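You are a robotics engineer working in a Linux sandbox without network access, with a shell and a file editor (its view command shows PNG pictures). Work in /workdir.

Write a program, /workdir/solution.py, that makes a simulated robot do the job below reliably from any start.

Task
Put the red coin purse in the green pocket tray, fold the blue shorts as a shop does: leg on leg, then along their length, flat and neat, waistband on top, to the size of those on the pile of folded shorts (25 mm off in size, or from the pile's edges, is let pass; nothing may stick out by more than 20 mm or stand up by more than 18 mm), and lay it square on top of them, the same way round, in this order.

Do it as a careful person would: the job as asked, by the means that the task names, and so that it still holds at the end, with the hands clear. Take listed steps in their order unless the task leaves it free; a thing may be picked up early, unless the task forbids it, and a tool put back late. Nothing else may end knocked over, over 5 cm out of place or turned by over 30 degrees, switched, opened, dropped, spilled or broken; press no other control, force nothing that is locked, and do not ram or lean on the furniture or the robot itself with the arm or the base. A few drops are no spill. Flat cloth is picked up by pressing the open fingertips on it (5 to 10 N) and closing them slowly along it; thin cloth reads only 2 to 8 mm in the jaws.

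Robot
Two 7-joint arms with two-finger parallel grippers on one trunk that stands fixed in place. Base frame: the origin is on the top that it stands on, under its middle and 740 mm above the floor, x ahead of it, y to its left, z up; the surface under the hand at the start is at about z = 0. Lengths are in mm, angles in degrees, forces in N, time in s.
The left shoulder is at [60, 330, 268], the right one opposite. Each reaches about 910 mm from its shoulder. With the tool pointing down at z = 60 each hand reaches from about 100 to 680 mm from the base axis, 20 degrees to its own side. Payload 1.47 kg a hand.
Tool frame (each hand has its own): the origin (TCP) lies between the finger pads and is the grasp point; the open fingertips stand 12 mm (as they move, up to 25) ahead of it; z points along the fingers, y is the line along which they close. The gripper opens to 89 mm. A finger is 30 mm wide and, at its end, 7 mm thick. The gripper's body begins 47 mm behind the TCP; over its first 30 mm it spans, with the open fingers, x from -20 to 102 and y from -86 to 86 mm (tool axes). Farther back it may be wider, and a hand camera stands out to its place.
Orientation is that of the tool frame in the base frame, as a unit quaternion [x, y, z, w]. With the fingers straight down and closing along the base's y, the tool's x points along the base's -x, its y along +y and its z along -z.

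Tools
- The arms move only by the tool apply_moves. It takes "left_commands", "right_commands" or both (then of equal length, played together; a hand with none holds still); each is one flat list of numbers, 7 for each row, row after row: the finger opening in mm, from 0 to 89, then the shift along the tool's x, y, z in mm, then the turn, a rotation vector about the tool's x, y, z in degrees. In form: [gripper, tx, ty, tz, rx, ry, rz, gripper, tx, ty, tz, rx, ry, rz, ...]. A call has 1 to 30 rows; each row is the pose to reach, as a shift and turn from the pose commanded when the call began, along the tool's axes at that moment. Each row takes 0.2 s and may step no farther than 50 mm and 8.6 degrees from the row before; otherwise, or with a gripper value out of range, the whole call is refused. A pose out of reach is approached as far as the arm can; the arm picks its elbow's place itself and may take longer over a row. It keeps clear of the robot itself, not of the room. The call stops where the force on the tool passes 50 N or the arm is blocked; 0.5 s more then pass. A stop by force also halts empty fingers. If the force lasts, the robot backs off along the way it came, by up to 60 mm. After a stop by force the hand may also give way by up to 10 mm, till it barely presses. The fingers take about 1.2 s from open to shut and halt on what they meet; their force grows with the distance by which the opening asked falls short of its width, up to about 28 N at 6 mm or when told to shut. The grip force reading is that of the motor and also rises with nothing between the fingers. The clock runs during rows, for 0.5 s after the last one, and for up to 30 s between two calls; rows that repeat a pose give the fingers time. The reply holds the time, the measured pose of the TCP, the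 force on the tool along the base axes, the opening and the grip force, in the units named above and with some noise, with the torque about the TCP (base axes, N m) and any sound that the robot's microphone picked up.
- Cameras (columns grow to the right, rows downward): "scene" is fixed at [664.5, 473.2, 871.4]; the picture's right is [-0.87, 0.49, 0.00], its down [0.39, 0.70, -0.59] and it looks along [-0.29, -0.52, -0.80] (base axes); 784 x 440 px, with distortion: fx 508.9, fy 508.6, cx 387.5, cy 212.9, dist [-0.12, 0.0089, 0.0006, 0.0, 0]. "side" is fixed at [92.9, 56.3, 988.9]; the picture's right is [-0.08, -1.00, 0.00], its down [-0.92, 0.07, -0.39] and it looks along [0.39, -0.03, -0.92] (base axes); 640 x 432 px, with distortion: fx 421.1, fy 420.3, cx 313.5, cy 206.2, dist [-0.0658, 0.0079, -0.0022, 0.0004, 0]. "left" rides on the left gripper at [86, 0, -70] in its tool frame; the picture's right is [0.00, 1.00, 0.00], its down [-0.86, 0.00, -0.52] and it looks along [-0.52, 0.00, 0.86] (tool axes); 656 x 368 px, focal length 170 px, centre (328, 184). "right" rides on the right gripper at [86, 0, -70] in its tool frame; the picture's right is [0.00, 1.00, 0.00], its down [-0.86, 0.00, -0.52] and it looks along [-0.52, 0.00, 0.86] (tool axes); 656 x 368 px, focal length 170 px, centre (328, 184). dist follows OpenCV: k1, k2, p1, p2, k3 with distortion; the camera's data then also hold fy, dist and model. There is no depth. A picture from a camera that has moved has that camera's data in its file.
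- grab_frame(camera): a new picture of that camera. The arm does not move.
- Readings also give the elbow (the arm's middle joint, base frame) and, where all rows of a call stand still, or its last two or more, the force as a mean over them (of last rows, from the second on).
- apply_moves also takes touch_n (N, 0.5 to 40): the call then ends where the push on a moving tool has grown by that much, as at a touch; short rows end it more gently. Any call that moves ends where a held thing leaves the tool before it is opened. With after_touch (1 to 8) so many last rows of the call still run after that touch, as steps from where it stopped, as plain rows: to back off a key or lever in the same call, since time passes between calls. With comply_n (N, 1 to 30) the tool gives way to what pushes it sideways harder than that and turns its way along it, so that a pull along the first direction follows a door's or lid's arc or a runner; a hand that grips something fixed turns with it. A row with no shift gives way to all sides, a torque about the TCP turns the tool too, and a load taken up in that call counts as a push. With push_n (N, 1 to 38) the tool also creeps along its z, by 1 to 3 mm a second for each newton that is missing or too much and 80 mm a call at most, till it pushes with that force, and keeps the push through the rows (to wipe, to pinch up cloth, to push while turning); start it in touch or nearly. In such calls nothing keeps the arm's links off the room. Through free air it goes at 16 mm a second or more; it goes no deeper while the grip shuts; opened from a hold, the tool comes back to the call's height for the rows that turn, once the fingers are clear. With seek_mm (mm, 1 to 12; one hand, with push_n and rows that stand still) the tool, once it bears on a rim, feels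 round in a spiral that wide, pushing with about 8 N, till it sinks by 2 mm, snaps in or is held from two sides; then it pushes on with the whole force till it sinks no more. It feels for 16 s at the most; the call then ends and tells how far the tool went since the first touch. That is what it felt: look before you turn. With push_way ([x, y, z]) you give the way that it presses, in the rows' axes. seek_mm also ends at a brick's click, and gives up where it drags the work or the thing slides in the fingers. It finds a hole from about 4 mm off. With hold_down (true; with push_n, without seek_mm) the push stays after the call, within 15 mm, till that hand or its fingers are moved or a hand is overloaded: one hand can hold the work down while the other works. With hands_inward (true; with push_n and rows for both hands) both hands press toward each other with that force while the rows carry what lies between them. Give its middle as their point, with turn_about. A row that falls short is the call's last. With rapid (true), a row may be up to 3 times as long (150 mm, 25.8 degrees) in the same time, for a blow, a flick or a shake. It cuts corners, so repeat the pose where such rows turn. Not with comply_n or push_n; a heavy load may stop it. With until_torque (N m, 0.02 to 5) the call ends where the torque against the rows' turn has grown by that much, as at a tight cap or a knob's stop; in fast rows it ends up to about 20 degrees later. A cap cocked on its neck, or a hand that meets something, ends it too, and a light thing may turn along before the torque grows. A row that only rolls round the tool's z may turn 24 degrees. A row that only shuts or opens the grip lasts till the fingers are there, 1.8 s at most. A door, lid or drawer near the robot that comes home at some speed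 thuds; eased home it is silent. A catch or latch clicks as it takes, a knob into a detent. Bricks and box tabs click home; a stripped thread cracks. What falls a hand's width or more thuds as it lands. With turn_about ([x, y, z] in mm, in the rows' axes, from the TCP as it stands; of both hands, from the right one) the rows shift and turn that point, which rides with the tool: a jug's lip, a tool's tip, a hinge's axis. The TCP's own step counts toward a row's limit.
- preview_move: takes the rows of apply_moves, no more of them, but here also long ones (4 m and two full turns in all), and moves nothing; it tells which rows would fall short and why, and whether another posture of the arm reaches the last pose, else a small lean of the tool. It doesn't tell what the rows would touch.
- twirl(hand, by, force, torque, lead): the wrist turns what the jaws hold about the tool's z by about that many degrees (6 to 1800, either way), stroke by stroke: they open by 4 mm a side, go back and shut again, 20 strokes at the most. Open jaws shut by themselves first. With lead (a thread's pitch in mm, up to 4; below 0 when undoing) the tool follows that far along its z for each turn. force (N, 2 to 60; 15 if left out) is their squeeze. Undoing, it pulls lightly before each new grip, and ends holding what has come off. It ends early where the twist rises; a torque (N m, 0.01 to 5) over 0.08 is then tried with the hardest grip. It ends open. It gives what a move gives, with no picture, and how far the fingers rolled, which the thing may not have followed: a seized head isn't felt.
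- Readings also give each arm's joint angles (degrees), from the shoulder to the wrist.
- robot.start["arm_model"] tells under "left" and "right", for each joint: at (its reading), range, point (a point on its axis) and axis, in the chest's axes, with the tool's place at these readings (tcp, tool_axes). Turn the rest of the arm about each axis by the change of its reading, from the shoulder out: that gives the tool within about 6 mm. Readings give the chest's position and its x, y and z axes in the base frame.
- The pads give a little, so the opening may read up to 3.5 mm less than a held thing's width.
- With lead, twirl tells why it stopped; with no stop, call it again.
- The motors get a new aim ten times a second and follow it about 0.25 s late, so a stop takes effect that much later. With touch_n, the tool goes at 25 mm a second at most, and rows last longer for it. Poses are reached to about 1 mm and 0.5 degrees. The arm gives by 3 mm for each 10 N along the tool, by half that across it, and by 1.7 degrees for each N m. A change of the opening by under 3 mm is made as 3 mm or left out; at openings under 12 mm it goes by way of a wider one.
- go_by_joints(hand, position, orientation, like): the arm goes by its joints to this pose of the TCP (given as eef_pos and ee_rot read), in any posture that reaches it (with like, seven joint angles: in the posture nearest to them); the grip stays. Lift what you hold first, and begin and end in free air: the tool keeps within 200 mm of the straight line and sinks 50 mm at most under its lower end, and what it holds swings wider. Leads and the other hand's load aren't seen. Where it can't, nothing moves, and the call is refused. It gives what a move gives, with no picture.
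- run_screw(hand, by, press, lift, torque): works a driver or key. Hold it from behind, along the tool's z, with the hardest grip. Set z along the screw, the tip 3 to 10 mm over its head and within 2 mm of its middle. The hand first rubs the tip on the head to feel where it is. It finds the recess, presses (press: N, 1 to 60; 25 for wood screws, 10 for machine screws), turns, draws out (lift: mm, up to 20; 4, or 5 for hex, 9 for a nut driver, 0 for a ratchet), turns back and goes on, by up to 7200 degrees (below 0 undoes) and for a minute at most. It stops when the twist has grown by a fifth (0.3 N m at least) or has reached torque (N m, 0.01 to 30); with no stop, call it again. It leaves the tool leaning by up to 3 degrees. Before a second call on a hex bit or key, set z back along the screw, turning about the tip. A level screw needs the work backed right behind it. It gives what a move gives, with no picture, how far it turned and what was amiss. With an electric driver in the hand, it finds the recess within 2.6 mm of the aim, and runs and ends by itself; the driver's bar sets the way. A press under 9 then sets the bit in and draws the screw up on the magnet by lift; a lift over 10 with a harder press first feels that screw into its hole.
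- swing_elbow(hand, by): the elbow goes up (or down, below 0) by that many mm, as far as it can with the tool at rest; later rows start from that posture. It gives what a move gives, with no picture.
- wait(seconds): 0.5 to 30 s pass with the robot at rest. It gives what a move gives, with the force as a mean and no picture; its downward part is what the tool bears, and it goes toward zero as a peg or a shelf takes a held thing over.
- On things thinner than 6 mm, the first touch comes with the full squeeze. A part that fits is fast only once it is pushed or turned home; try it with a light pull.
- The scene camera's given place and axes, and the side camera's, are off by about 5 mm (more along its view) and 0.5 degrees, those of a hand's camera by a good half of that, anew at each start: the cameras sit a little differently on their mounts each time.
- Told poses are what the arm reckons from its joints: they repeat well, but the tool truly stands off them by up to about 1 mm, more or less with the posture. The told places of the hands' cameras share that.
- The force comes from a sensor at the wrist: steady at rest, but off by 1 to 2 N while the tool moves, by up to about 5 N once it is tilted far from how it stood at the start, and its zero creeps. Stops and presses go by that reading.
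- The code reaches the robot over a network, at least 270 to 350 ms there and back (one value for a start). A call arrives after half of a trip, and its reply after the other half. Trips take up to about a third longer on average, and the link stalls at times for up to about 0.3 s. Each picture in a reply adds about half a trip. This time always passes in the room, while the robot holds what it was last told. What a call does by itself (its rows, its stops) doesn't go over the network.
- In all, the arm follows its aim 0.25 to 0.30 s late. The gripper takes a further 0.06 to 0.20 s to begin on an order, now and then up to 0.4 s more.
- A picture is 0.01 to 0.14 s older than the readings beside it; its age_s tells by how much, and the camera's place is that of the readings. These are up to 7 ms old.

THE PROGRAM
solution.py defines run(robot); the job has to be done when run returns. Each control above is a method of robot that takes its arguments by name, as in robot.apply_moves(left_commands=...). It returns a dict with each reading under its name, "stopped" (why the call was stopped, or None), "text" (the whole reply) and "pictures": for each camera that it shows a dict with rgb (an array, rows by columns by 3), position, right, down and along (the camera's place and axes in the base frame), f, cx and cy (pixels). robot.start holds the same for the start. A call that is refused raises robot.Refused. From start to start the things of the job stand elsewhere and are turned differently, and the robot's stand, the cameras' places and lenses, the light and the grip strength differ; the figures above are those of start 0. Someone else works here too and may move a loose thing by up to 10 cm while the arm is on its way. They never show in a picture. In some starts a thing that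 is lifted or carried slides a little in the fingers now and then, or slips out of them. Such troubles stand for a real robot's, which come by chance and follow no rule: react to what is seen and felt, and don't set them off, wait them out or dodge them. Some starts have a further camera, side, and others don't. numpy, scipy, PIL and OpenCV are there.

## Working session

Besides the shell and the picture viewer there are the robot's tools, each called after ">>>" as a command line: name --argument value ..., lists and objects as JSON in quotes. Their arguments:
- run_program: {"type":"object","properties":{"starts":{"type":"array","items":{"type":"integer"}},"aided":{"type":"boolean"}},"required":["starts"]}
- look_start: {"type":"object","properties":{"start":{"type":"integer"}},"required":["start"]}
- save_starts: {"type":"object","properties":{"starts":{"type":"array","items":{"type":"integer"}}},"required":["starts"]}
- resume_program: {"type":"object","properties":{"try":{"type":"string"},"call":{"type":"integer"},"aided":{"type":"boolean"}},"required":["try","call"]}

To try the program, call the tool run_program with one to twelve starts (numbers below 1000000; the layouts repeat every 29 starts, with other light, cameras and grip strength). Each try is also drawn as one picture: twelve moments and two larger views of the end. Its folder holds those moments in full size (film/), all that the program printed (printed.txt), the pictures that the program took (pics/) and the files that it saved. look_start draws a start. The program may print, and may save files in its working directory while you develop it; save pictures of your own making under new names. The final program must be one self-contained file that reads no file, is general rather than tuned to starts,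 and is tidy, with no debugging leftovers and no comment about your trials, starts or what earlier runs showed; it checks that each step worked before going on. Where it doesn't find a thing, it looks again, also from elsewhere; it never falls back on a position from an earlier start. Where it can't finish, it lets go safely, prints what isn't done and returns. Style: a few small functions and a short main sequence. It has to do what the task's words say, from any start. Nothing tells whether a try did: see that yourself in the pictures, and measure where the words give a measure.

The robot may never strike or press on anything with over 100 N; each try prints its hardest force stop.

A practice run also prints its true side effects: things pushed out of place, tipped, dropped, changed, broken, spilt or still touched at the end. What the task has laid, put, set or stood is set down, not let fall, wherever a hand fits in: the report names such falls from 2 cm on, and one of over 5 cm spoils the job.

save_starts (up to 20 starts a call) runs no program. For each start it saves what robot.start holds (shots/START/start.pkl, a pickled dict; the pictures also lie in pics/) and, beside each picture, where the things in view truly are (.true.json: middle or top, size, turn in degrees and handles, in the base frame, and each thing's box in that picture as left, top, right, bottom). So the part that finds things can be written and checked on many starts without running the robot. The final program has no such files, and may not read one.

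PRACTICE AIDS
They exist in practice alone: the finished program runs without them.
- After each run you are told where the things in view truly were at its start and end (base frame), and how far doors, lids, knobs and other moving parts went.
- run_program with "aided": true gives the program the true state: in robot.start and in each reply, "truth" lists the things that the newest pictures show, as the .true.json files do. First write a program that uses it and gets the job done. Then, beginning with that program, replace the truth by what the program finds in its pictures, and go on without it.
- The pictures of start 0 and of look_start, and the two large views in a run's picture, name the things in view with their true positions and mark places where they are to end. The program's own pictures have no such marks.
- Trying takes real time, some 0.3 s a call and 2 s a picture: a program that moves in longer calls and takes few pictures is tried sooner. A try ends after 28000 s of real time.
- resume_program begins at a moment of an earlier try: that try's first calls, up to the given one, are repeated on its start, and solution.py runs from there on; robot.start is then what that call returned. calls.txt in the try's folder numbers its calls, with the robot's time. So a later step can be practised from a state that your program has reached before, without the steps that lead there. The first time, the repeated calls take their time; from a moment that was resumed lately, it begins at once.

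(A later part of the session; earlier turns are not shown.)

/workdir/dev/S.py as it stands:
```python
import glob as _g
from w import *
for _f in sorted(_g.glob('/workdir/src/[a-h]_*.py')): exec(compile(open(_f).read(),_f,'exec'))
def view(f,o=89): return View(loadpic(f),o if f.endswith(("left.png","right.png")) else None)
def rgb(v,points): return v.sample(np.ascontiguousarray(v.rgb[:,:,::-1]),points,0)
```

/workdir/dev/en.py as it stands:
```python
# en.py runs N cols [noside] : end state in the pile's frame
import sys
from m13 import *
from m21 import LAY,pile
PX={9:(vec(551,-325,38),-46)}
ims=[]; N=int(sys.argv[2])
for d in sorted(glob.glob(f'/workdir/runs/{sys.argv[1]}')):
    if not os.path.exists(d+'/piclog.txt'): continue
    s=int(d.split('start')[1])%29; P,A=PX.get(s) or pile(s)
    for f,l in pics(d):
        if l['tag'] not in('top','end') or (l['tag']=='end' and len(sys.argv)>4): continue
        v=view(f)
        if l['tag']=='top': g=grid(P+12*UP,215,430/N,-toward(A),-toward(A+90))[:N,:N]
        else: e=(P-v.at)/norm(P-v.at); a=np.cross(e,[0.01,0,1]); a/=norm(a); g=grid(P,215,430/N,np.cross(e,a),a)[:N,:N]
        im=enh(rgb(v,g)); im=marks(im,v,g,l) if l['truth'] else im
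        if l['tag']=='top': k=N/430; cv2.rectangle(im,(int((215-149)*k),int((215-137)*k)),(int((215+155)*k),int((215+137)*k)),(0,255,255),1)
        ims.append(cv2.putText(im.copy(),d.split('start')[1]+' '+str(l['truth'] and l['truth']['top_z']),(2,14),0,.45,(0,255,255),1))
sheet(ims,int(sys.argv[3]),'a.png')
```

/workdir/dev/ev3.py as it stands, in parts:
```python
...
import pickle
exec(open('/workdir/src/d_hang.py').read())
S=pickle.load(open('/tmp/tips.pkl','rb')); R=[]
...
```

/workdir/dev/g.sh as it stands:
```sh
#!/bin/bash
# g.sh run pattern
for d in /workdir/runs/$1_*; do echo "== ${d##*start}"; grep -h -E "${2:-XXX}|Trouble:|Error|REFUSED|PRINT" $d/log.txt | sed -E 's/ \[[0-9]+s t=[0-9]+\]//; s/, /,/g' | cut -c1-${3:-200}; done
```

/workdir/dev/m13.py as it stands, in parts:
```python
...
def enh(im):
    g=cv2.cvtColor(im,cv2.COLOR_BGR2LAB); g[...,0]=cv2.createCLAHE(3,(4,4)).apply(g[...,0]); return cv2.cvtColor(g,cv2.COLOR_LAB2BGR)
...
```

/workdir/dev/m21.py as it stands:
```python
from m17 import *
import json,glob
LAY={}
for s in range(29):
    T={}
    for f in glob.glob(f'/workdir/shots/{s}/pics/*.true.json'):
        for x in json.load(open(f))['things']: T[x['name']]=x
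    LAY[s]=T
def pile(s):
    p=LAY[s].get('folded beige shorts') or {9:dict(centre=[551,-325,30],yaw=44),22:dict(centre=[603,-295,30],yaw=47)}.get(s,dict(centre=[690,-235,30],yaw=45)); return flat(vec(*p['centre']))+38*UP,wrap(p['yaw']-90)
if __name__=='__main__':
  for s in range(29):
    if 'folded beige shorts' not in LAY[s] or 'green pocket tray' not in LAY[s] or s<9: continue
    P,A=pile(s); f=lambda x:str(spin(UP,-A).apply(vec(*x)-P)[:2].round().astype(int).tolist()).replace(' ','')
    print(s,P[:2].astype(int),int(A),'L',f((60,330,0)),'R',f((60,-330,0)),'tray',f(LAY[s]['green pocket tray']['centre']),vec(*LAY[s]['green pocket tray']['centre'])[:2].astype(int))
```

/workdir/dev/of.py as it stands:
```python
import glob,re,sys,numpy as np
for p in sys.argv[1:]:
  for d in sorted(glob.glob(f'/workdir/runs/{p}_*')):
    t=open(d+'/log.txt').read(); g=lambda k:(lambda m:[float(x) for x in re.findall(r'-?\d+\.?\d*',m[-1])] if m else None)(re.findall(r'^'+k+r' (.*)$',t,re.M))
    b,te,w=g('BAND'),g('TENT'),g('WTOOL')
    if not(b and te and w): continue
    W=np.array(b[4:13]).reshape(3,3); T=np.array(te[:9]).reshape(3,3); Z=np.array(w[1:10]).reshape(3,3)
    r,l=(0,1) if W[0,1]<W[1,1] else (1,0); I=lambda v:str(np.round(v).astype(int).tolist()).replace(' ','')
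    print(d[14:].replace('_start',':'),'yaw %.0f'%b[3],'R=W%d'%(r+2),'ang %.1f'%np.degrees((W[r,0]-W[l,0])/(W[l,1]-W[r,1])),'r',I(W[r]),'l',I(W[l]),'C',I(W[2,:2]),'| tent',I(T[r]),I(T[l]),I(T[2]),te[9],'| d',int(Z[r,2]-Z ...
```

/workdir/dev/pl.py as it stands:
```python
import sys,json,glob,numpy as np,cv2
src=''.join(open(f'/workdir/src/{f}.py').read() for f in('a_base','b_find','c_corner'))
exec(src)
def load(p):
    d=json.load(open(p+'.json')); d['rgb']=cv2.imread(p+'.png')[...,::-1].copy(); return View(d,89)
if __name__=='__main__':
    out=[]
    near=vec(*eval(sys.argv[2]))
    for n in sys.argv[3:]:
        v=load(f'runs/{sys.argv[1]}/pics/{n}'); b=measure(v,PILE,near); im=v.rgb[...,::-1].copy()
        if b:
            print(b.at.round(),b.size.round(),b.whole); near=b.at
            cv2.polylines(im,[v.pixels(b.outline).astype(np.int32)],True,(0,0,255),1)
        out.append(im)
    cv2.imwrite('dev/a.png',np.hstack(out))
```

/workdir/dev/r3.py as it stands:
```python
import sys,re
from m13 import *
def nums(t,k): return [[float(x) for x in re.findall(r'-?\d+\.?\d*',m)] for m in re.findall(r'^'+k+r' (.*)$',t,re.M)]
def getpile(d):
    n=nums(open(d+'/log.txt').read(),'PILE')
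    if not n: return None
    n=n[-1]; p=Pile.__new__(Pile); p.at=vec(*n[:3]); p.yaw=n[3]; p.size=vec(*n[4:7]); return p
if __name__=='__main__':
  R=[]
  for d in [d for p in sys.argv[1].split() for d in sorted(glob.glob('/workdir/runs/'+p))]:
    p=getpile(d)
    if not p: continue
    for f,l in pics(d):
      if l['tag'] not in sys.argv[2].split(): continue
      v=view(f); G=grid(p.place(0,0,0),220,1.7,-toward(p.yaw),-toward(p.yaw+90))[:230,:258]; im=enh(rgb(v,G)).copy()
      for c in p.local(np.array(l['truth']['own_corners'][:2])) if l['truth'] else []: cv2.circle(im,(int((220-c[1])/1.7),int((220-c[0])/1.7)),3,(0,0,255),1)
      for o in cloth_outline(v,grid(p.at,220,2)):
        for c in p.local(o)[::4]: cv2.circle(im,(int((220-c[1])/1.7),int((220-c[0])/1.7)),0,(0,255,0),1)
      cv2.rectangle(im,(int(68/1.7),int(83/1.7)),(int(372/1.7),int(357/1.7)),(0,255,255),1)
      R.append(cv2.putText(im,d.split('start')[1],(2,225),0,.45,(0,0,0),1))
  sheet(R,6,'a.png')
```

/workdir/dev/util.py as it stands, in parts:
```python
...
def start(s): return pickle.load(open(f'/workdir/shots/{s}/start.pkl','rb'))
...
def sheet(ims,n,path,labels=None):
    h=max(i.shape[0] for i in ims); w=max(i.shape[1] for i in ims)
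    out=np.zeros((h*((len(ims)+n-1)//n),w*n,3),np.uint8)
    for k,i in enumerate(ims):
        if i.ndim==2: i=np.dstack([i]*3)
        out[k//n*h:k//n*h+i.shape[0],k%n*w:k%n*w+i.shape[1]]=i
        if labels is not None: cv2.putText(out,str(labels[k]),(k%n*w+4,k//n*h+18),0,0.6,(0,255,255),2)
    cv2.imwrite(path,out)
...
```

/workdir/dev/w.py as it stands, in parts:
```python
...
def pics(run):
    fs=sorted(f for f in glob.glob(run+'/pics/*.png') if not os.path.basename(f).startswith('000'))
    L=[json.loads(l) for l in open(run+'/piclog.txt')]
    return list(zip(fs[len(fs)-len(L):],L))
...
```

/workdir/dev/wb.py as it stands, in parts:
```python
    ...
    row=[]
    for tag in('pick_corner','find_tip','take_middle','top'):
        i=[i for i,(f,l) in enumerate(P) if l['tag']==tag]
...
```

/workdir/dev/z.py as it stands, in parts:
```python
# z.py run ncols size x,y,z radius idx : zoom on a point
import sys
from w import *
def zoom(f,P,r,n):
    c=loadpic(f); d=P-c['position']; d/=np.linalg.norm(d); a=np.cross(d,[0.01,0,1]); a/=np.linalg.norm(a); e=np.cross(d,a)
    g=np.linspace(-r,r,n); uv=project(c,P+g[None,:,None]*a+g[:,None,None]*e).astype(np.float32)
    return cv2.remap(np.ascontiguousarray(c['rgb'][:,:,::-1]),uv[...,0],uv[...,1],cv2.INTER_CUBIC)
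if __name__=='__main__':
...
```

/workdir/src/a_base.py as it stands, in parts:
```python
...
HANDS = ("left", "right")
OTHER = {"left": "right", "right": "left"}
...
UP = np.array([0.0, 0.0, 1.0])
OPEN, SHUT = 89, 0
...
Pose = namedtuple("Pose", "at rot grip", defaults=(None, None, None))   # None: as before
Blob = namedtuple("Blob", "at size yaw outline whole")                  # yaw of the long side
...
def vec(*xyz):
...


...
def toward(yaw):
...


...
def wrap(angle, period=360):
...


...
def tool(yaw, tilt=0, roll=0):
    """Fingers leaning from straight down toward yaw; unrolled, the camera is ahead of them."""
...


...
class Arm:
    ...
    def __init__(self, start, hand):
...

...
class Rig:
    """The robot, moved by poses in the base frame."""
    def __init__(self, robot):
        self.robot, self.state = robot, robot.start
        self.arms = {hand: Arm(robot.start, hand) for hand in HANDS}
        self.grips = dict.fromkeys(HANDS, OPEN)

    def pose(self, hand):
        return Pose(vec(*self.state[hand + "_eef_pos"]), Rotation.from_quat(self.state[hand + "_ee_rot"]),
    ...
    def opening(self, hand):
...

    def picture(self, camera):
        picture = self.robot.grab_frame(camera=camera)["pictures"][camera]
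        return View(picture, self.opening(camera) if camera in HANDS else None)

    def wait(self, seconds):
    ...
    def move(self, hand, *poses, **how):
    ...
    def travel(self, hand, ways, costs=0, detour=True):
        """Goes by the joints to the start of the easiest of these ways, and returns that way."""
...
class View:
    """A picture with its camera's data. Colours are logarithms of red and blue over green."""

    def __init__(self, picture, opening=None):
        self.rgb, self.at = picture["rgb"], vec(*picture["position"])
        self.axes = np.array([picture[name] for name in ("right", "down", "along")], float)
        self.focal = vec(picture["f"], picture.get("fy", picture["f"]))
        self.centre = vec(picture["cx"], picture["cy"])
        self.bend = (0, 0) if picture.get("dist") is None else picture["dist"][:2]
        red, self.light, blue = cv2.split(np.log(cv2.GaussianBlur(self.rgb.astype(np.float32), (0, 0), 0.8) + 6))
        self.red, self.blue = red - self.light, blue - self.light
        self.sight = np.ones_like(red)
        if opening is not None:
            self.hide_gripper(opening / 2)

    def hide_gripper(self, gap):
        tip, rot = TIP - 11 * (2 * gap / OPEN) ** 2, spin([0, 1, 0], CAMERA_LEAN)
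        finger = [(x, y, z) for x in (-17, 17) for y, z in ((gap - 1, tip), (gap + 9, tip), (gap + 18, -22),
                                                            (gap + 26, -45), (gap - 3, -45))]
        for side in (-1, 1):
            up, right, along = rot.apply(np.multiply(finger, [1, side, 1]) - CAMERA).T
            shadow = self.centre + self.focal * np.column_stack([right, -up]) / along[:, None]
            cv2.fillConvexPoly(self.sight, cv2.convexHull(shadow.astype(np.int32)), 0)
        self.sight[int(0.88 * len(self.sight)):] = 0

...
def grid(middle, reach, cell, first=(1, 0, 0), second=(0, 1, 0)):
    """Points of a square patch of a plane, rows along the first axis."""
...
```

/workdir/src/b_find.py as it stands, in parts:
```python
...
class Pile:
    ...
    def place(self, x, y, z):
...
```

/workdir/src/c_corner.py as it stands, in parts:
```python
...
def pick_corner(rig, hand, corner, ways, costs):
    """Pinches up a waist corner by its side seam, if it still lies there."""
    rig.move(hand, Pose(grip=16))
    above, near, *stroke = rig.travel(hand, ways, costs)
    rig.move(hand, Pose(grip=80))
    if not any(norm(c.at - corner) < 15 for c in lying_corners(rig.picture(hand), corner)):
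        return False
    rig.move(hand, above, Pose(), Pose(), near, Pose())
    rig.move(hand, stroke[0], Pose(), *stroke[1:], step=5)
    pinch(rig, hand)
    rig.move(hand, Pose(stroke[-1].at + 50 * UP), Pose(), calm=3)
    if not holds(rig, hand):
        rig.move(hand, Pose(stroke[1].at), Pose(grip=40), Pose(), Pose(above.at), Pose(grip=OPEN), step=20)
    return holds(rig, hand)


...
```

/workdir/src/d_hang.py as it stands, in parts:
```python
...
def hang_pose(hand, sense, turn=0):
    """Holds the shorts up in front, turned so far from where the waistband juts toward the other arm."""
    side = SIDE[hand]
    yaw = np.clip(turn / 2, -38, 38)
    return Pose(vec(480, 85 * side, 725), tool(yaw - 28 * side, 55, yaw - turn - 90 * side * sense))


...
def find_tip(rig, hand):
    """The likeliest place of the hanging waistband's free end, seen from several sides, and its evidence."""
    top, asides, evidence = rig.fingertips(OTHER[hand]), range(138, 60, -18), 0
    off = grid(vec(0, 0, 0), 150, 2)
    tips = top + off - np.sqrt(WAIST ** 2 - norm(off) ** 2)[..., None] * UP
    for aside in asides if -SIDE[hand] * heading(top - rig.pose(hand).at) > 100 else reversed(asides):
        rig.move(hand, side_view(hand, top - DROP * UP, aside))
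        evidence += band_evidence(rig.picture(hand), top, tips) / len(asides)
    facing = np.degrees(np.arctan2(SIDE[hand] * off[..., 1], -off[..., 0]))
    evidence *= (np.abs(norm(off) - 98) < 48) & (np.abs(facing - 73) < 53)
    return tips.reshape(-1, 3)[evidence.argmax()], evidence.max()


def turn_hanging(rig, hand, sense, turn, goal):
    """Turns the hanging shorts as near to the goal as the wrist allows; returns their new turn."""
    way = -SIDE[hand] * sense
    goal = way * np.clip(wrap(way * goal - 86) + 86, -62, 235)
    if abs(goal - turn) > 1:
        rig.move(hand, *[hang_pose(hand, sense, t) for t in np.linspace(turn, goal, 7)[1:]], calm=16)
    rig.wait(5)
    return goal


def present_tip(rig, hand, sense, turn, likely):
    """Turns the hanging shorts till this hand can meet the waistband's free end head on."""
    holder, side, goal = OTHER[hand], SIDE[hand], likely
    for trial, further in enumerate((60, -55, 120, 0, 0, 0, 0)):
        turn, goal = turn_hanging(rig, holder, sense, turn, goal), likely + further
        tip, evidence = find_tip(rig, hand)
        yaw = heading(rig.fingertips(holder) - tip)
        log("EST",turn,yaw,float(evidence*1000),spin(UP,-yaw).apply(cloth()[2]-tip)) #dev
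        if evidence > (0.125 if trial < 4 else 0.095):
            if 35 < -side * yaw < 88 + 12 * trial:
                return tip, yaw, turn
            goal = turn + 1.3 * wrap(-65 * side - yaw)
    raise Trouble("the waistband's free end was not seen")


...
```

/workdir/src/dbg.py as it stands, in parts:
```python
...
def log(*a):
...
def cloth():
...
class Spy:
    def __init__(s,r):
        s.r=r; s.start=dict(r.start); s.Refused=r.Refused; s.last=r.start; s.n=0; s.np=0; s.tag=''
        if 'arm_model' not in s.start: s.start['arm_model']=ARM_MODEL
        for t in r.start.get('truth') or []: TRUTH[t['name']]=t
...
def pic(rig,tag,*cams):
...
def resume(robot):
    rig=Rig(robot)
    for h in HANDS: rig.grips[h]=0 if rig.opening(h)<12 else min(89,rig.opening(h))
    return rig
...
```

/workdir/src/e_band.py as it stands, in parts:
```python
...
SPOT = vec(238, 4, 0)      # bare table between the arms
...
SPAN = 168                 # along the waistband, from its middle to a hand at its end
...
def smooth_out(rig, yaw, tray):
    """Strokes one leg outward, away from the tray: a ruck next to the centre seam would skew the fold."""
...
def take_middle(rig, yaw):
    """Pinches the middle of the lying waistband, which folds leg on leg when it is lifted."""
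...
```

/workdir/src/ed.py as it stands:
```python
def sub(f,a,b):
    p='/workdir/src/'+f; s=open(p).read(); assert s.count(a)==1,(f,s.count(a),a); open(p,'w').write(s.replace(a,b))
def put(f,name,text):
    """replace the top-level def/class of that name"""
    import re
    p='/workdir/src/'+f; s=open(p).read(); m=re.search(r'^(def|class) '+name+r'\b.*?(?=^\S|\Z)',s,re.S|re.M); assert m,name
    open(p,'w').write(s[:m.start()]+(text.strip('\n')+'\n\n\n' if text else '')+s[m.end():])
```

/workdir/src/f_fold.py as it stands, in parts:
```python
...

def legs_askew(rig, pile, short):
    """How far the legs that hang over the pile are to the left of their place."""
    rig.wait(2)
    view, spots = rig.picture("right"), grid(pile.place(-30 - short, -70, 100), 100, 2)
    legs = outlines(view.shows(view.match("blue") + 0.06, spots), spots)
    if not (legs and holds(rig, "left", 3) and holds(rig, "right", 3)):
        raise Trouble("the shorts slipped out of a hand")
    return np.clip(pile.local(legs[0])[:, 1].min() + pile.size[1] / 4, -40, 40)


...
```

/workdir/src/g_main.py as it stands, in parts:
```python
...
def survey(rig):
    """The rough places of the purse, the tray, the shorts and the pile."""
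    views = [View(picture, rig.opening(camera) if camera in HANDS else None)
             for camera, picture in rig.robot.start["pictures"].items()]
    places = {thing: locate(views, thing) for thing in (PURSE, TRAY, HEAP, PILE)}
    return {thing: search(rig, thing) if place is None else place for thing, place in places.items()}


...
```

```bash
cd /workdir/src; python3 - <<'E'
from ed import *
sub('c_corner.py','''    rig.move(hand, above, Pose(), Pose(), near, Pose())
''','''    rig.move(hand, above)
    rig.move(hand, near, Pose(), slack=40)
''')
sub('d_hang.py','''    yaw = np.clip(turn / 2, -38, 38)
    return Pose(vec(480, 85 * side, 725),''','''    yaw = np.clip(0.8 * turn, -38, 50)
    return Pose(vec(480 - max(yaw, 0) / 2, 85 * side, 725),''')
sub('d_hang.py','way * np.clip(wrap(way * goal - 86) + 86, -62, 235)','way * np.clip(way * goal, -70, 130)')
sub('d_hang.py','''np.linspace(turn, goal, 7)[1:]], calm=16)
    rig.wait(5)
''','''np.linspace(turn, goal, 4)[1:]], calm=16)
''')
sub('d_hang.py','''        tip, evidence = find_tip(rig, hand)
''','''        rig.wait(5)
        tip, evidence = find_tip(rig, hand)
''')
sub('d_hang.py','''    for trial, further in enumerate((60, -55, 120, 0, 0, 0, 0)):''','''    for trial, (enough, further) in enumerate(zip((0.145, 0.125, 0.125, 0.125, 0.1, 0.1), (60, 120, -55, 0, 60, 0))):''')
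sub('d_hang.py','(0.125 if trial < 4 else 0.095)','enough')
sub('d_hang.py','< 88 + 12 * trial','< 88 + 15 * trial')
sub('d_hang.py','np.abs(facing - 73) < 53','np.abs(facing - 78) < 58')
sub('d_hang.py','''< 5.5:
            return
''','''< 5.5:
            turn_hanging(rig, OTHER[hand], sense, turn, np.clip(turn, -70, 70))
            return
''')
f='a_base.py'
sub(f,'''        self.grips = dict.fromkeys(HANDS, OPEN)
''','''        self.grips = dict.fromkeys(HANDS, OPEN)
        self.casts = {hand: View(robot.start["pictures"][hand]).colour_cast() for hand in HANDS}
''')
sub(f,'''    def picture(self, camera):
        picture = self.robot.grab_frame(camera=camera)["pictures"][camera]
        return View(picture, self.opening(camera) if camera in HANDS else None)
''','''    def view(self, camera, picture):
        return View(picture, self.casts[camera], self.opening(camera)) if camera in HANDS else View(picture)

    def picture(self, camera):
        return self.view(camera, self.robot.grab_frame(camera=camera)["pictures"][camera])
''')
sub(f,'def __init__(self, picture, opening=None):','def __init__(self, picture, cast=(0, 0), opening=None):')
sub(f,'red - self.light, blue - self.light\n','red - self.light - cast[0], blue - self.light - cast[1]\n')
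sub(f,'''    def hide_gripper(self, gap):''','''    def colour_cast(self):
        """How far the gripper's white housing, at the foot of the picture, is off its usual warm tint."""
        tint = vec(*(np.median(layer[-22:, 200:-200]) for layer in (self.red, self.blue)))
        return (tint - np.clip(tint, [0.1, -0.22], [0.22, -0.05])).tolist()

    def hide_gripper(self, gap):''')
sub('g_main.py','''    views = [View(picture, rig.opening(camera) if camera in HANDS else None)
             for camera, picture in rig.robot.start["pictures"].items()]''','''    views = [rig.view(*shot) for shot in rig.robot.start["pictures"].items()]''')
sub('dbg.py',"    rig=Rig(robot)\n","    rig=Rig(robot); rig.casts=dict.fromkeys(HANDS,(0,0))\n")
sub('dbg.py',"        if 'arm_model' not in s.start:","        s.start['pictures']={**{h:dict(rgb=np.zeros((30,500,3),np.uint8),position=[0,0,0],right=[1,0,0],down=[0,1,0],along=[0,0,1],f=1,cx=0,cy=0) for h in HANDS},**(r.start.get('pictures') or {})}\n        if 'arm_model' not in s.start:")
E
grep -n "View(" ../dev/m13.py ../dev/pl.py; sed -i 's/View(d,89)/View(d,opening=89)/' ../dev/pl.py; cd ../dev; ./g.sh 138 "^(HANG|TURN|WTOOL)" 150 | sed -E 's/ top.*//' | tr '\n' ' ' | sed 's/==/\n==/g' | grep HANG
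```

```text
../dev/pl.py:5:    d=json.load(open(p+'.json')); d['rgb']=cv2.imread(p+'.png')[...,::-1].copy(); return View(d,89)
== 148 PRINT Trying the purse again: stopped in row 3 (right hand): the held thing left the tool; the commanded pose is now the measured one WTOOL 92 [[-15,-2,-10],[-30,4,1],[161,1,-37]] 6.9 HANG [[-71,123,29],[-6,157,45],[-103,146,475],[-93,163,466],[-131,0,519]] box [-93,-98] [9,180] TURN [[-68,151,-1],[-14,172,-27],[-22,37,262],[-12,59,258],[28,-130,271]] box [-83,-122] [125,163] 
== 152 WTOOL 78 [[-20,-3,-3],[-23,3,-12],[169,1,-38]] 7.3 HANG [[-67,156,41],[-7,158,34],[-99,155,469],[-105,153,462],[-135,-7,519]] box [-135,-57] [7,193] TURN [[-54,150,14],[-4,149,2],[61,38,261],[54,38,257],[66,-152,268]] box [-67,-148] [137,150] 
== 158 WTOOL 77 [[-17,-1,6],[-23,9,27],[159,1,-33]] 4.0 HANG [[-99,61,17],[-13,130,45],[-89,157,474],[-74,164,463],[-126,5,513]] box [-95,-109] [-4,168] TURN [[-104,87,0],[-6,149,2],[68,55,264],[82,59,252],[66,-120,262]] box [-113,-136] [138,117] 
== 159 WTOOL 78 [[-21,-2,2],[-22,0,-21],[163,-9,-33]] 5.3 HANG [[-51,173,46],[-10,136,39],[-97,160,462],[-116,155,459],[-137,1,513]] box [-115,-71] [2,204] TURN [[-47,169,-2],[-1,121,2],[75,40,259],[55,40,258],[54,-145,268]] box [-93,-156] [140,170] 
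== 162 WTOOL 132 [[-22,-2,-7],[-25,5,-3],[162,-1,-43]] 6.0 HANG [[-64,126,50],[-12,145,57],[-99,151,477],[-95,155,469],[-130,-1,526]] box [-100,-79] [-9,180] TURN [[-54,142,16],[3,143,4],[58,48,269],[63,53,264],[61,-139,273]] box [-80,-144] [151,142] PRINT Not done: fold the shorts and lay them on the pile (the shorts' edges are off those of the pile). 
== 166 WTOOL 78 [[-21,-3,-5],[-22,3,-9],[167,0,-39]] 7.1 HANG [[-68,150,40],[-7,153,39],[-99,158,471],[-98,159,466],[-135,-5,520]] box [-100,-82] [14,194] TURN [[-75,149,6],[-11,155,1],[-37,39,264],[-38,40,259],[19,-140,271]] box [-85,-102] [110,162] 
== 167 WTOOL 90 [[-20,-2,2],[-22,1,-12],[163,-11,-37]] 5.9 HANG [[-70,152,39],[-15,138,23],[-96,158,465],[-107,155,460],[-139,4,517]] box [-141,-79] [1,190] TURN [[-57,161,12],[-16,135,2],[62,46,258],[49,46,255],[58,-140,269]] box [-64,-145] [124,162] 
== 170 WTOOL 78 [[-17,-3,-12],[-29,3,-7],[164,1,-39]] 6.8 HANG [[-74,121,30],[-21,165,43],[-107,152,466],[-102,165,457],[-133,2,516]] box [-102,-91] [-9,193] TURN [[-88,137,-1],[-20,169,-19],[15,48,258],[26,62,255],[57,-132,265]] box [-102,-124] [119,154] 
== 171 #25 look REFUSED it found no way there; nothing moved right [147,-489,182] [-108,-79,13,174,36,89,-104] WTOOL 80 [[-24,-1,-7],[-17,2,-2],[168,-2,-37]] 5.9 HANG [[-73,118,32],[-5,163,42],[-103,155,470],[-91,153,469],[-133,-5,524]] box [-109,-107] [-5,190] TURN [[-72,157,13],[-15,187,-37],[56,63,264],[65,59,260],[64,-130,273]] box [-94,-130] [145,156] 
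```

```bash
cd /workdir/src; python3 -c "
from ed import *
sub('c_corner.py','    rig.move(hand, above)\n','    rig.move(hand, Pose(grip=above.grip))\n')"; cd ../dev; cat m13.py | head -30; python3 r3.py '138_*' r3
```

```text
from S import *
from z import zoom
def enh(im):
    g=cv2.cvtColor(im,cv2.COLOR_BGR2LAB); g[...,0]=cv2.createCLAHE(3,(4,4)).apply(g[...,0]); return cv2.cvtColor(g,cv2.COLOR_LAB2BGR)
def marks(im,v,g,l):
    uv=v.pixels(g); t=l['truth']
    for p in t['own_corners'][2:]+[t['neck']]:
        d=norm(uv-v.pixels(vec(*p))); k=np.unravel_index(d.argmin(),d.shape)
        if d.min()<2: cv2.circle(im,(int(k[1]),int(k[0])),3,(0,0,255),1)
    return im
if __name__=='__main__':
  rows=[]
  for s,i in((1,13),(12,9),(16,13)):
    f,l=pics(f'/workdir/runs/030_start{s}')[i]; v=view(f); g=grid(vec(230,0,5),225,.9,(-1,0,0),(0,-1,0))[130:340,:500]
    rows.append(marks(enh(rgb(v,g)),v,g,l))
  r2=[]
  for run,i,k in(('030_start12',1,3),('030_start12',2,3),('029_start12',4,2),('029_start3',4,2),('030_start27',4,2),('028_start3',None,2)):
    P=pics('/workdir/runs/'+run); f,l=P[i] if i else [p for p in P if p[1]['tag']=='in'][0]; v=view(f); W=vec(*l['truth']['own_corners'][k]); d=(W-v.at)/norm(W-v.at); a=np.cross(d,[0.01,0,1]); a/=norm(a)
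    g=grid(W,60,.48,np.cross(d,a),a)[:250,:250]; r2.append(marks(enh(rgb(v,g)),v,g,l))
  cv2.imwrite('a.png',np.vstack([np.hstack(rows),np.hstack(r2)]))Traceback (most recent call last):
  File "/workdir/dev/r3.py", line 15, in <module>
    v=view(f); G=grid(p.place(0,0,0),220,1.7,-toward(p.yaw),-toward(p.yaw+90))[:230,:258]; im=enh(rgb(v,G)).copy()
  File "/workdir/dev/S.py", line 4, in view
    def view(f,o=89): return View(loadpic(f),o if f.endswith(("left.png","right.png")) else None)
                             ~~~~^^^^^^^^^^^^^^^^^^^^^^^^^^^^^^^^^^^^^^^^^^^^^^^^^^^^^^^^^^^^^^^^
  File "/workdir/src/a_base.py", line 279, in __init__
    self.red, self.blue = red - self.light - cast[0], blue - self.light - cast[1]
                                             ~~~~^^^
TypeError: 'int' object is not subscriptable
```

View /workdir/dev/a.png

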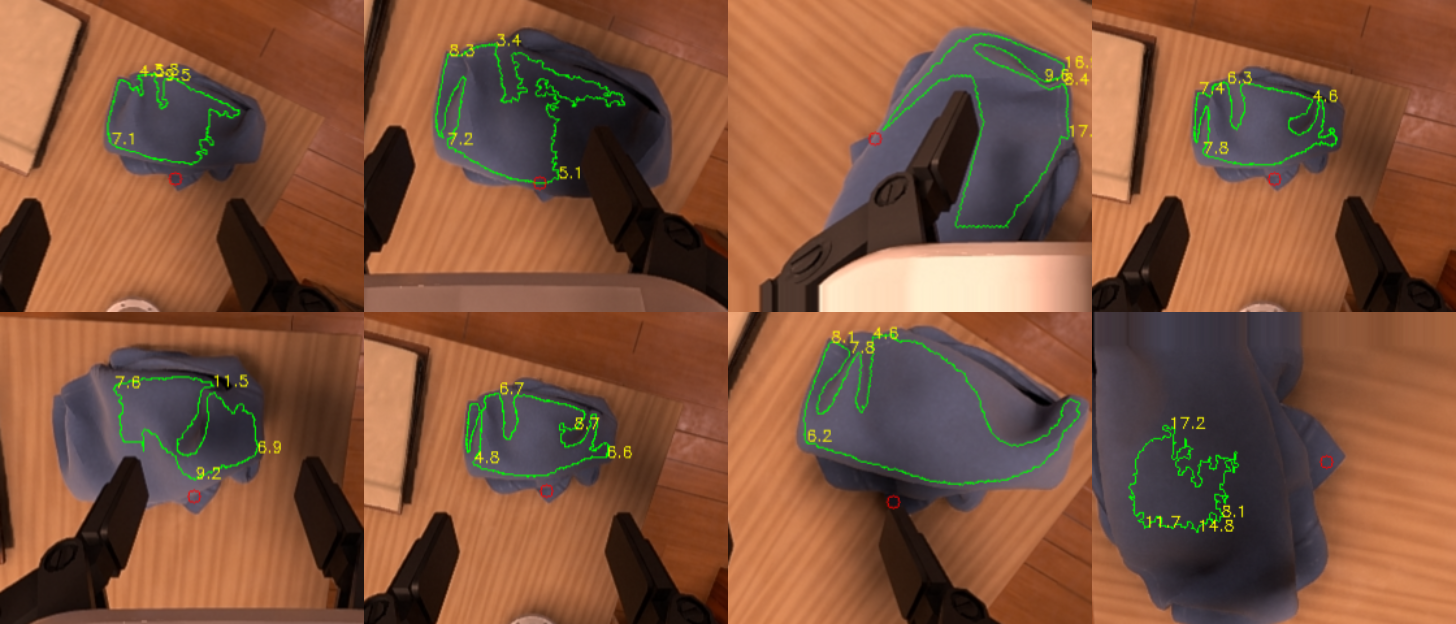

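```bash
cd /workdir/dev; sed -i 's/View(loadpic(f),o if/View(loadpic(f),(0,0),o if/' S.py; cat > stg.py <<'E'
from r3 import *
import os
if os.path.exists('a.png'): os.remove('a.png')
rows=[]; H=int(sys.argv[2]) if len(sys.argv)>2 else 220
for d in [d for p in sys.argv[1].split() for d in sorted(glob.glob('/workdir/runs/'+p))]:
    P={l['tag']:(f,l) for f,l in reversed(list(pics(d)))}; p=getpile(d); r=[]
    v=view(P['take_middle'][0]); r.append(enh(rgb(v,grid(SPOT+[130,0,6],260,1.4,(-1,0,0),(0,-1,0))[20:310])))
    for k,sl in(('pin',np.s_[40:300,180:476]),('tent',np.s_[0:330,170:486]),('legs_askew',np.s_[0:368,0:656])):
        r.append(enh(cv2.imread(P[k][0])[sl].copy()))
    v=view(P['r3'][0]); r.append(enh(rgb(v,grid(p.place(0,0,0),220,1.7,-toward(p.yaw),-toward(p.yaw+90))[:230,:258])))
    r=np.hstack([cv2.resize(a,(a.shape[1]*H//a.shape[0],H),interpolation=cv2.INTER_AREA) for a in r]); rows.append(cv2.putText(r,d.split('start')[1],(2,H-4),0,.5,(0,0,0),2))
cv2.imwrite('a.png',np.vstack(rows))
E
python3 stg.py '138_start152 138_start158 138_start170 138_start167 138_start166'
```

```text
(no output)
```

View /workdir/dev/a.png

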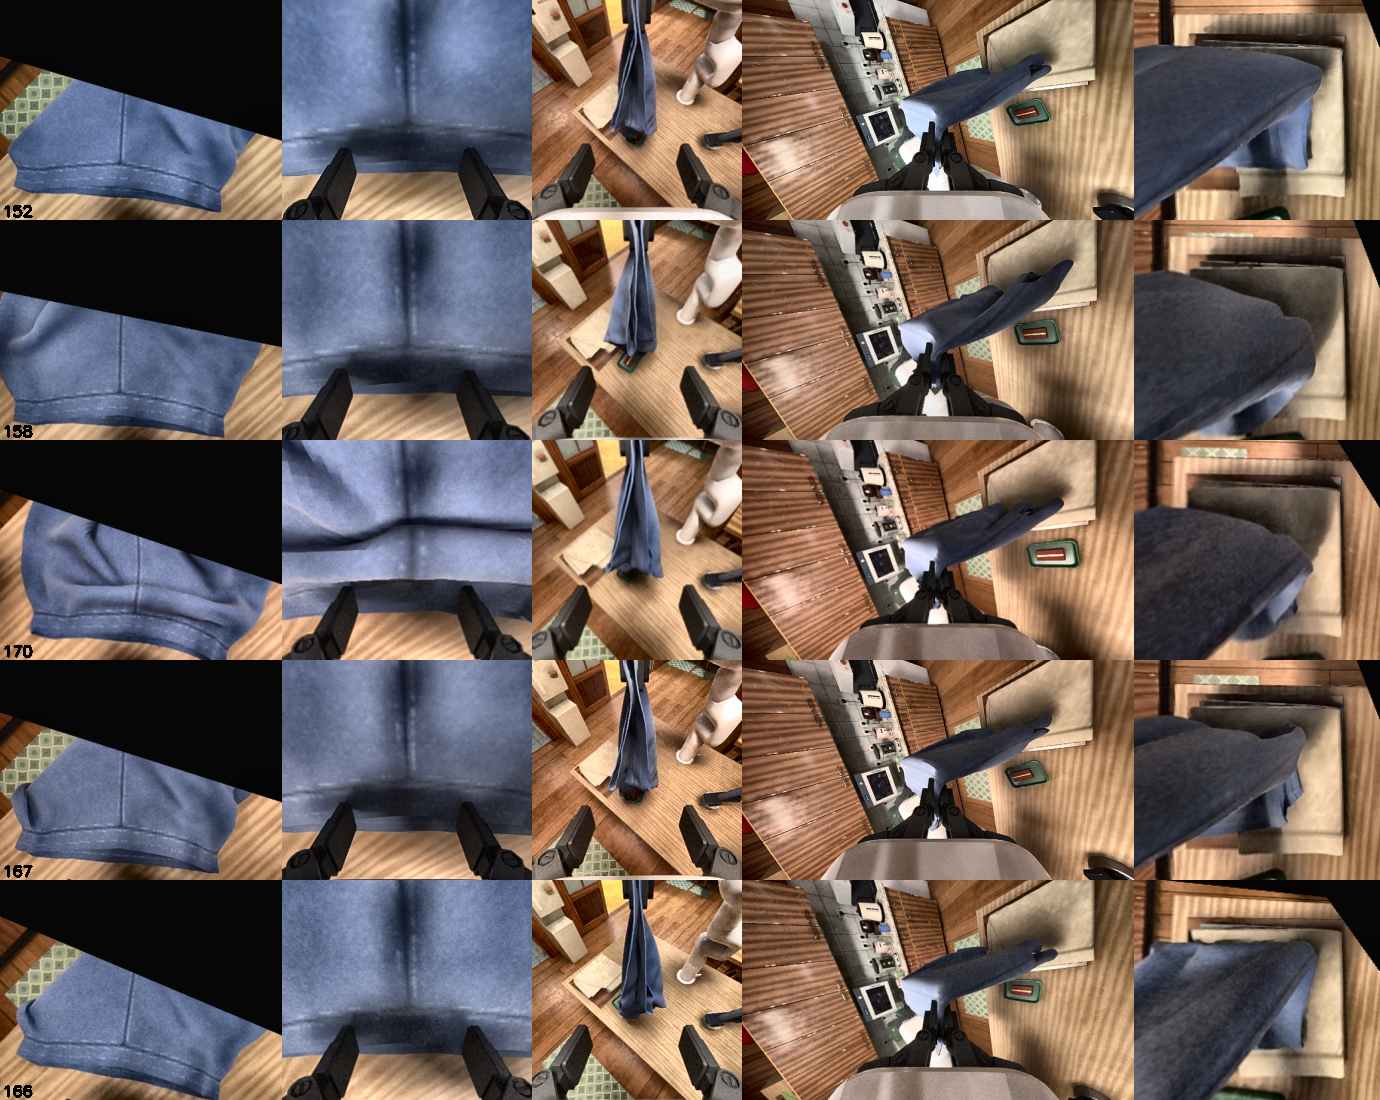

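```bash
cd /workdir/dev; (python3 of.py 132; python3 of.py 136) | sed -E 's/R=W3 //; s/, /,/g'; ./g.sh 132 "^(HANG)" 48 | tr '\n' ' ' | sed 's/==/\n==/g' ; for d in ../runs/136_*; do echo -n "${d##*start} "; grep -m1 HANG $d/log.txt | cut -c1-45; done; python3 en.py '132_* 136_*' 200 7
```

```text
132:116 yaw -5 ang -1.4 r [-9,-183,14] l [0,191,4] C [1,1] | tent [-49,10,185] [-52,-53,173] [-34,-3,-6] 6.1 | d -5 -5
132:119 yaw -15 ang -0.3 r [-5,-188,19] l [-3,186,6] C [-3,-3] | tent [-50,16,182] [-50,-47,174] [-39,3,-6] 6.0 | d -10 -5
132:121 yaw -2 ang -2.3 r [-12,-182,18] l [3,191,9] C [-5,1] | tent [-47,8,179] [-68,-37,171] [-38,-2,-8] 5.2 | d 12 -3
132:123 yaw -4 ang 2.3 r [-1,-190,19] l [-16,187,7] C [-4,-3] | tent [-52,20,188] [-31,-50,176] [-41,-3,-3] 7.2 | d -2 -11
132:124 yaw 1 ang -0.3 r [-2,-194,20] l [0,184,4] C [-3,-14] | tent [-36,25,189] [-35,-44,172] [-40,4,7] 7.7 | d -7 -14
132:125 yaw -14 ang 1.6 r [7,-173,17] l [-3,188,7] C [0,-5] | tent [-54,15,171] [-27,-42,177] [-36,0,-5] 7.5 | d -10 -2
132:127 yaw -8 ang 0.5 r [5,-182,17] l [2,193,8] C [0,4] | tent [-58,38,168] [-37,-49,175] [-23,-4,-6] 5.9 | d -1 4
132:130 yaw -1 ang -3.1 r [-14,-181,17] l [6,193,10] C [-4,4] | tent [-36,31,181] [-56,-43,171] [-37,-2,-8] 5.9 | d -9 -5
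132:133 yaw 2 ang -1.7 r [-9,-171,18] l [2,196,8] C [-5,7] | tent [-37,10,169] [-43,-56,173] [-34,-2,-4] 5.3 | d 4 -1
132:141 yaw -10 ang -0.4 r [-7,-192,14] l [-4,190,10] C [-3,-4] | tent [-5,29,187] [-48,-12,179] [-36,0,-1] 7.6 | d 20 -4
132:142 yaw 4 ang 2.8 r [17,-169,18] l [0,181,8] C [-2,-9] | tent [-52,9,167] [-18,-57,166] [-32,-4,-3] 5.1 | d -19 -12
136:118 yaw 7 ang 2.2 r [-1,-177,16] l [-15,189,4] C [-4,-5] | tent [-41,7,177] [-50,-41,177] [-42,3,0] 5.1 | d 1 -1
136:120 yaw -5 ang 0.8 r [-5,-191,19] l [-10,187,6] C [-3,-6] | tent [-44,23,190] [-37,-50,175] [-42,1,3] 7.7 | d -12 -10
136:122 yaw -10 ang 0.3 r [0,-186,20] l [-2,188,7] C [-5,-2] | tent [-42,17,180] [-42,-52,173] [-42,-5,-8] 5.5 | d -10 -3
136:126 yaw -4 ang 1.7 r [5,-189,18] l [-6,186,7] C [-2,-3] | tent [-49,20,182] [-42,-53,172] [-34,-1,-8] 7.2 | d -19 -7
136:128 yaw -1 ang 0.0 r [-10,-189,16] l [-10,193,7] C [-5,0] | tent [-46,27,179] [-58,-40,172] [-38,-1,-8] 5.5 | d -3 -1
136:129 yaw -4 ang 0.8 r [1,-191,17] l [-4,189,6] C [0,-5] | tent [3,33,183] [-43,-4,180] [-34,2,-4] 7.0 | d 19 -3
136:133 yaw 3 ang 0.2 r [-4,-172,18] l [-5,192,8] C [-6,8] | tent [-53,-9,167] [-45,-66,169] [-37,-6,-4] 5.5 | d -3 -3
136:137 yaw -12 ang 0.0 r [-6,-187,21] l [-6,188,6] C [-4,-3] | tent [-48,17,186] [-35,-45,177] [-41,2,-5] 7.8 | d -5 -8
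136:141 yaw -11 ang -0.1 r [-5,-192,15] l [-4,190,8] C [-3,-2] | tent [1,40,185] [-45,-13,182] [-38,7,-1] 7.6 | d 19 -4
136:143 yaw -11 ang -1.1 r [-9,-167,13] l [-2,191,5] C [-3,-2] | tent [-46,4,163] [-50,-54,173] [-38,-4,-7] 5.9 | d 2 2

== 116 HANG [[-63,143,40],[-15,159,41],[-99,157,467],[- 
== 117 PRINT Not done: fold the shorts and lay them on  
== 119 HANG [[-69,164,38],[-8,167,35],[-102,156,468],[- PRINT Not done: fold the shorts and lay them on  
== 121 HANG [[-72,116,30],[-14,158,44],[-115,151,460],[ 
== 123 HANG [[-67,151,37],[-11,147,35],[-99,154,469],[- 
== 124 HANG [[-80,129,33],[-19,124,35],[-88,156,470],[- 
== 125 HANG [[-57,155,41],[-5,137,40],[-86,158,478],[-9 
== 127 HANG [[-64,162,35],[-4,182,35],[-110,159,462],[- 
== 130 HANG [[-68,137,45],[-7,144,45],[-99,155,472],[-1 
== 133 HANG [[-83,91,31],[-23,110,21],[-86,156,469],[-7 
== 141 HANG [[-91,61,13],[-10,127,34],[-86,161,471],[-7 
== 142 PRINT Trying the purse again: stopped in row 3 ( #39 look REFUSED it found no way there; nothing  HANG [[-56,133,21],[-28,97,10],[-60,154,482],[-8 117 118 HANG [[-77, 101, 28], [-22, 112, 35], [-96, 1
120 HANG [[-64, 151, 38], [-5, 142, 37], [-94, 15
122 HANG [[-60, 145, 49], [1, 147, 46], [-91, 155
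126 HANG [[-62, 164, 35], [-5, 158, 25], [-89, 15
128 HANG [[-76, 130, 41], [-6, 139, 42], [-101, 1
129 HANG [[-66, 78, 55], [5, 159, 73], [-72, 168,
132 133 HANG [[-63, 114, 37], [-11, 134, 33], [-95, 1
137 HANG [[-60, 139, 36], [0, 127, 35], [-91, 158
141 HANG [[-86, 61, 14], [-12, 139, 38], [-81, 16
143 Traceback (most recent call last):
  File "/workdir/dev/en.py", line 18, in <module>
    sheet(ims,int(sys.argv[3]),'a.png')
    ~~~~~^^^^^^^^^^^^^^^^^^^^^^^^^^^^^^
  File "/workdir/dev/util.py", line 30, in sheet
    h=max(i.shape[0] for i in ims); w=max(i.shape[1] for i in ims)
ValueError: max() iterable argument is empty
```

View /workdir/dev/a.png

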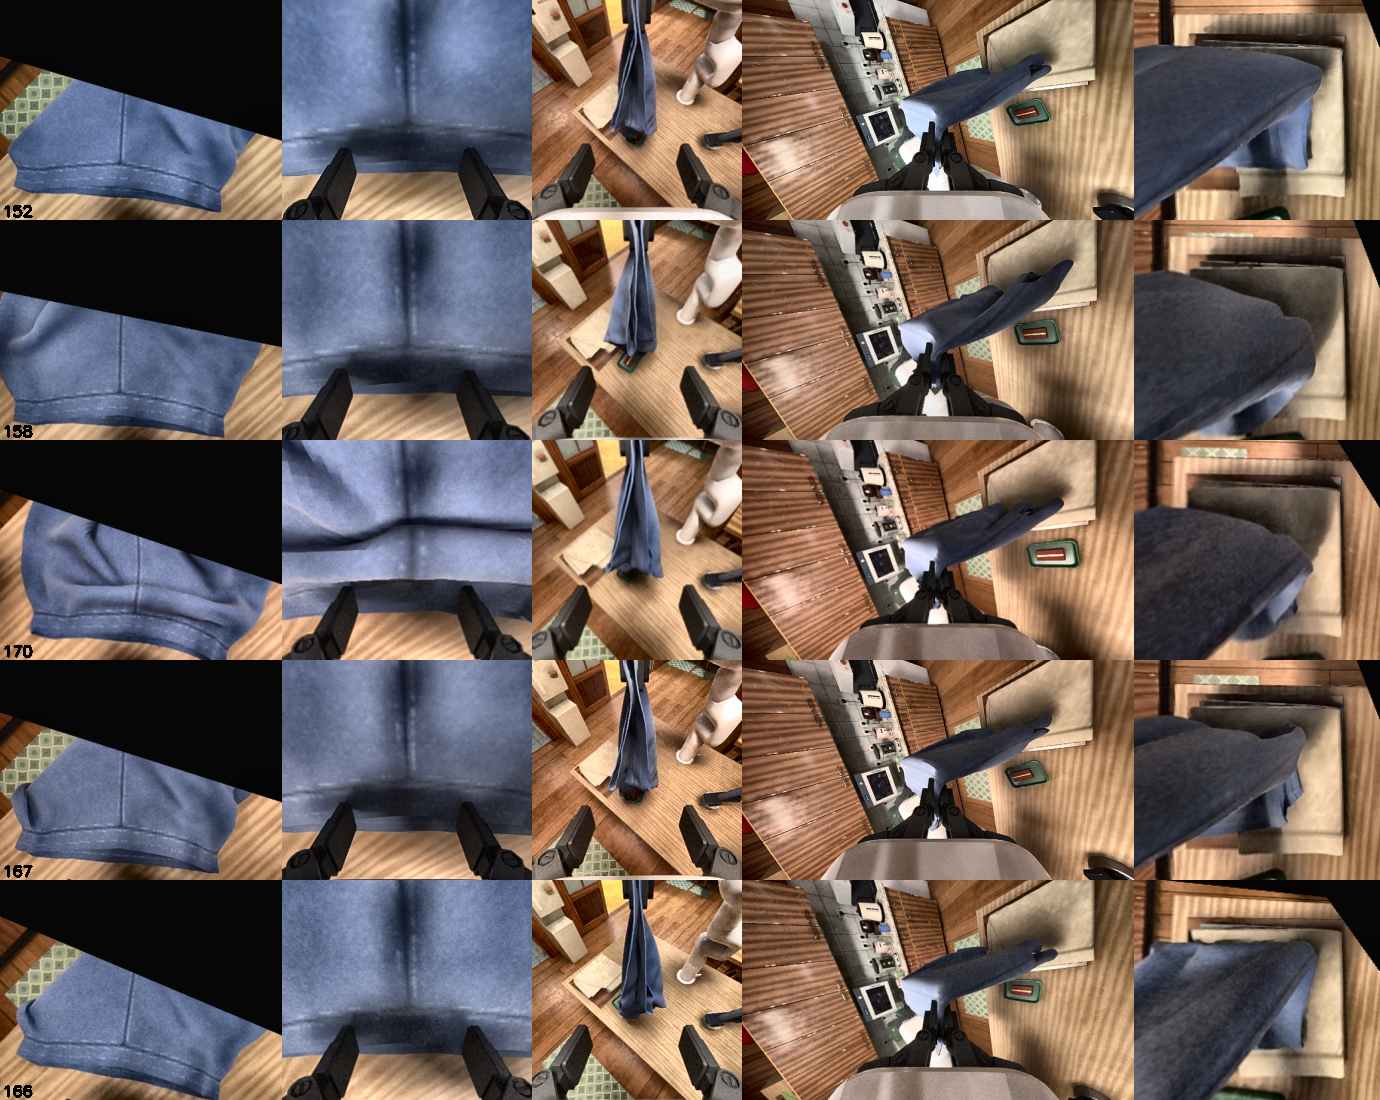

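```bash
cd /workdir/src; grep -E "lay_band|smooth_out|take_middle" ../runs/138_start158/log.txt | sed -E 's/ \[[0-9]+s t=[0-9]+\]//; s/ F\([^)]*\) q\([^)]*\)//g' | cut -c1-150; cat > x24.py <<'E'
def tent(rig,tag):
    rig.wait(2); pic(rig,'t','left'); top=rig.pose('right'); log('ST',tag,top.rot.inv().apply(cloth()-top.at),rig.opening('right'))
def rapid(rig,h,poses):
    rig.state=rig.robot.apply_moves(rapid=True,**rig.rows(h,poses))
def run(robot):
    rig=resume(robot); tray=Blob(vec(471,-53,19),0,0,0,0); yaw=-6.4
    pic(rig,'s','scene'); smooth_out(rig,yaw,tray); take_middle(rig,yaw); pic(rig,'s','scene')
    top = Pose(vec(430, -60, 610), tool(-95, -22))
    fork=lambda back, below, grip=None: Pose(top.at + top.rot.apply([-back, 0, below]), tool(-95, 54), grip)
    rig.travel("left", [[fork(back, 60), fork(140, 110), fork(40, SPAN)] for back in (220, 180)])
    rig.move("right", Pose(SPOT + vec(60, -15, 170)), calm=3); pic(rig,'s','scene')
    rig.move("right", Pose(vec(380, -20, 400), tool(-30)), calm=3); pic(rig,'s','scene')
    rig.move("right", top, calm=6); rig.move("left", fork(140, 110, OPEN)); tent(rig,0); pic(rig,'s','scene','right')
    rapid(rig,'right',[Pose(top.at+z*UP,top.rot) for z in (70,-40,70,-40,70,-40,0)]); tent(rig,'updown')
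    rapid(rig,'right',[Pose(top.at+vec(z,0,0),top.rot) for z in (50,-50,50,-50,50,-50,0)]); tent(rig,'side')
    rig.move('right',Pose(top.at,tool(-95,25)),Pose(),top,calm=3); tent(rig,'tiltup')
    rig.move('right',Pose(top.at,tool(-95,-60)),Pose(),top,calm=3,slack=99); tent(rig,'tiltdown'); pic(rig,'s','scene','right')
E
./mk x24.py; cat > ../dev/sq.py <<'E'
from r3 import *
R=[]
for d in [d for p in sys.argv[1].split() for d in sorted(glob.glob('/workdir/runs/'+p))]:
    for f,l in pics(d):
        if l['tag'] in sys.argv[2].split():
            im=cv2.imread(f); 
            if len(sys.argv)>5 and 'scene' in f: im=im[eval('np.s_[%s]'%sys.argv[5])]
            W=int(sys.argv[3]); R.append(enh(cv2.resize(im,(W,im.shape[0]*W//im.shape[1]),interpolation=cv2.INTER_AREA)))
sheet(R,int(sys.argv[4]),'a.png')
E
```

```text
#56 lay_band L(563 130 539) o=3.3 R(529 -190 541) o=2.0 
#57 lay_band L(258 169 36) o=3.3 R(223 -160 32) o=2.0 
#58 lay_band L(266 188 128) o=40.0 R(225 -181 129) o=40.0 
#59 smooth_out L(396 157 85) o=40.0 
#60 smooth_out L(396 157 27) o=40.0 stopped in row 13 (left hand): the force on the tool changed by as much as was asked; the commanded 
#61 smooth_out L(374 241 27) o=40.0 
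#62 smooth_out L(374 240 149) o=40.0 
#63 take_middle L(401 250 261) o=88.9 R(228 29 180) o=60.1 
#64   pic14 right take_middle [[497,-199,49],[597,110,10],[229,237,6],[205,-142,18],[219,44,2]] 64.0
#65 take_middle R(260 46 38) o=85.6 
```

>>> resume_program --try "138_start158" --call 58 --aided true

```text
start 158: the program ran to its end; ended at 204 s after 38 calls; force stops 0; side effects: din shorts is still touched; picture: runs/139_start158/film.png
truly, at the start (base frame, mm): red coin purse middle [415.0, -291.0, 10.0], turned 158.0 degrees; din dish top [471.0, -53.0, 4.0], turned 143.0 degrees; blue shorts middle [437.0, -523.0, 34.0], its own corners (two of the hem, then the upper outer ends) [[461.0, -562.0, 1.0], [547.0, -464.0, 1.0], [472.0, -391.0, 6.0], [349.0, -478.0, 2.0]], the middle of its top edge [476.0, -455.0, 1.0], 18% lying open; green pocket tray middle [471.0, -53.0, 11.0], turned 143.0 degrees; folded beige shorts middle [655.0, -219.0, 30.0], turned 46.0 degrees
truly, at the end (base frame, mm): red coin purse middle [471.0, -53.0, 14.0], turned -127.0 degrees; din dish top [471.0, -53.0, 4.0], turned 143.0 degrees; blue shorts middle [427.0, -79.0, 361.0], its own corners (two of the hem, then the upper outer ends) [[343.0, -69.0, 101.0], [412.0, -104.0, 101.0], [431.0, 34.0, 454.0], [380.0, -12.0, 443.0]], the middle of its top edge [428.0, -29.0, 628.0], 11% lying open
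```

```bash
cd /workdir/dev; ./g.sh 139 "^(ST|CRASH)" 150; python3 sq.py '139_*' 's' 480 3 && echo ok
```

```text
== 158
ST 0 [[273,72,431],[197,0,462],[-50,-12,176],[-10,37,181],[-36,1,-6]] 7.7
ST updown [[265,87,434],[200,1,462],[-48,-10,177],[-4,38,180],[-36,1,-6]] 7.7
ST side [[268,79,433],[198,1,462],[-49,-11,177],[-8,37,181],[-37,2,-6]] 7.7
ST tiltup [[265,82,435],[201,-3,461],[-48,-11,177],[-5,37,180],[-37,2,-6]] 7.7
ST tiltdown [[208,89,465],[232,16,455],[-29,10,180],[22,55,170],[-36,4,-5]] 7.7
ok
```

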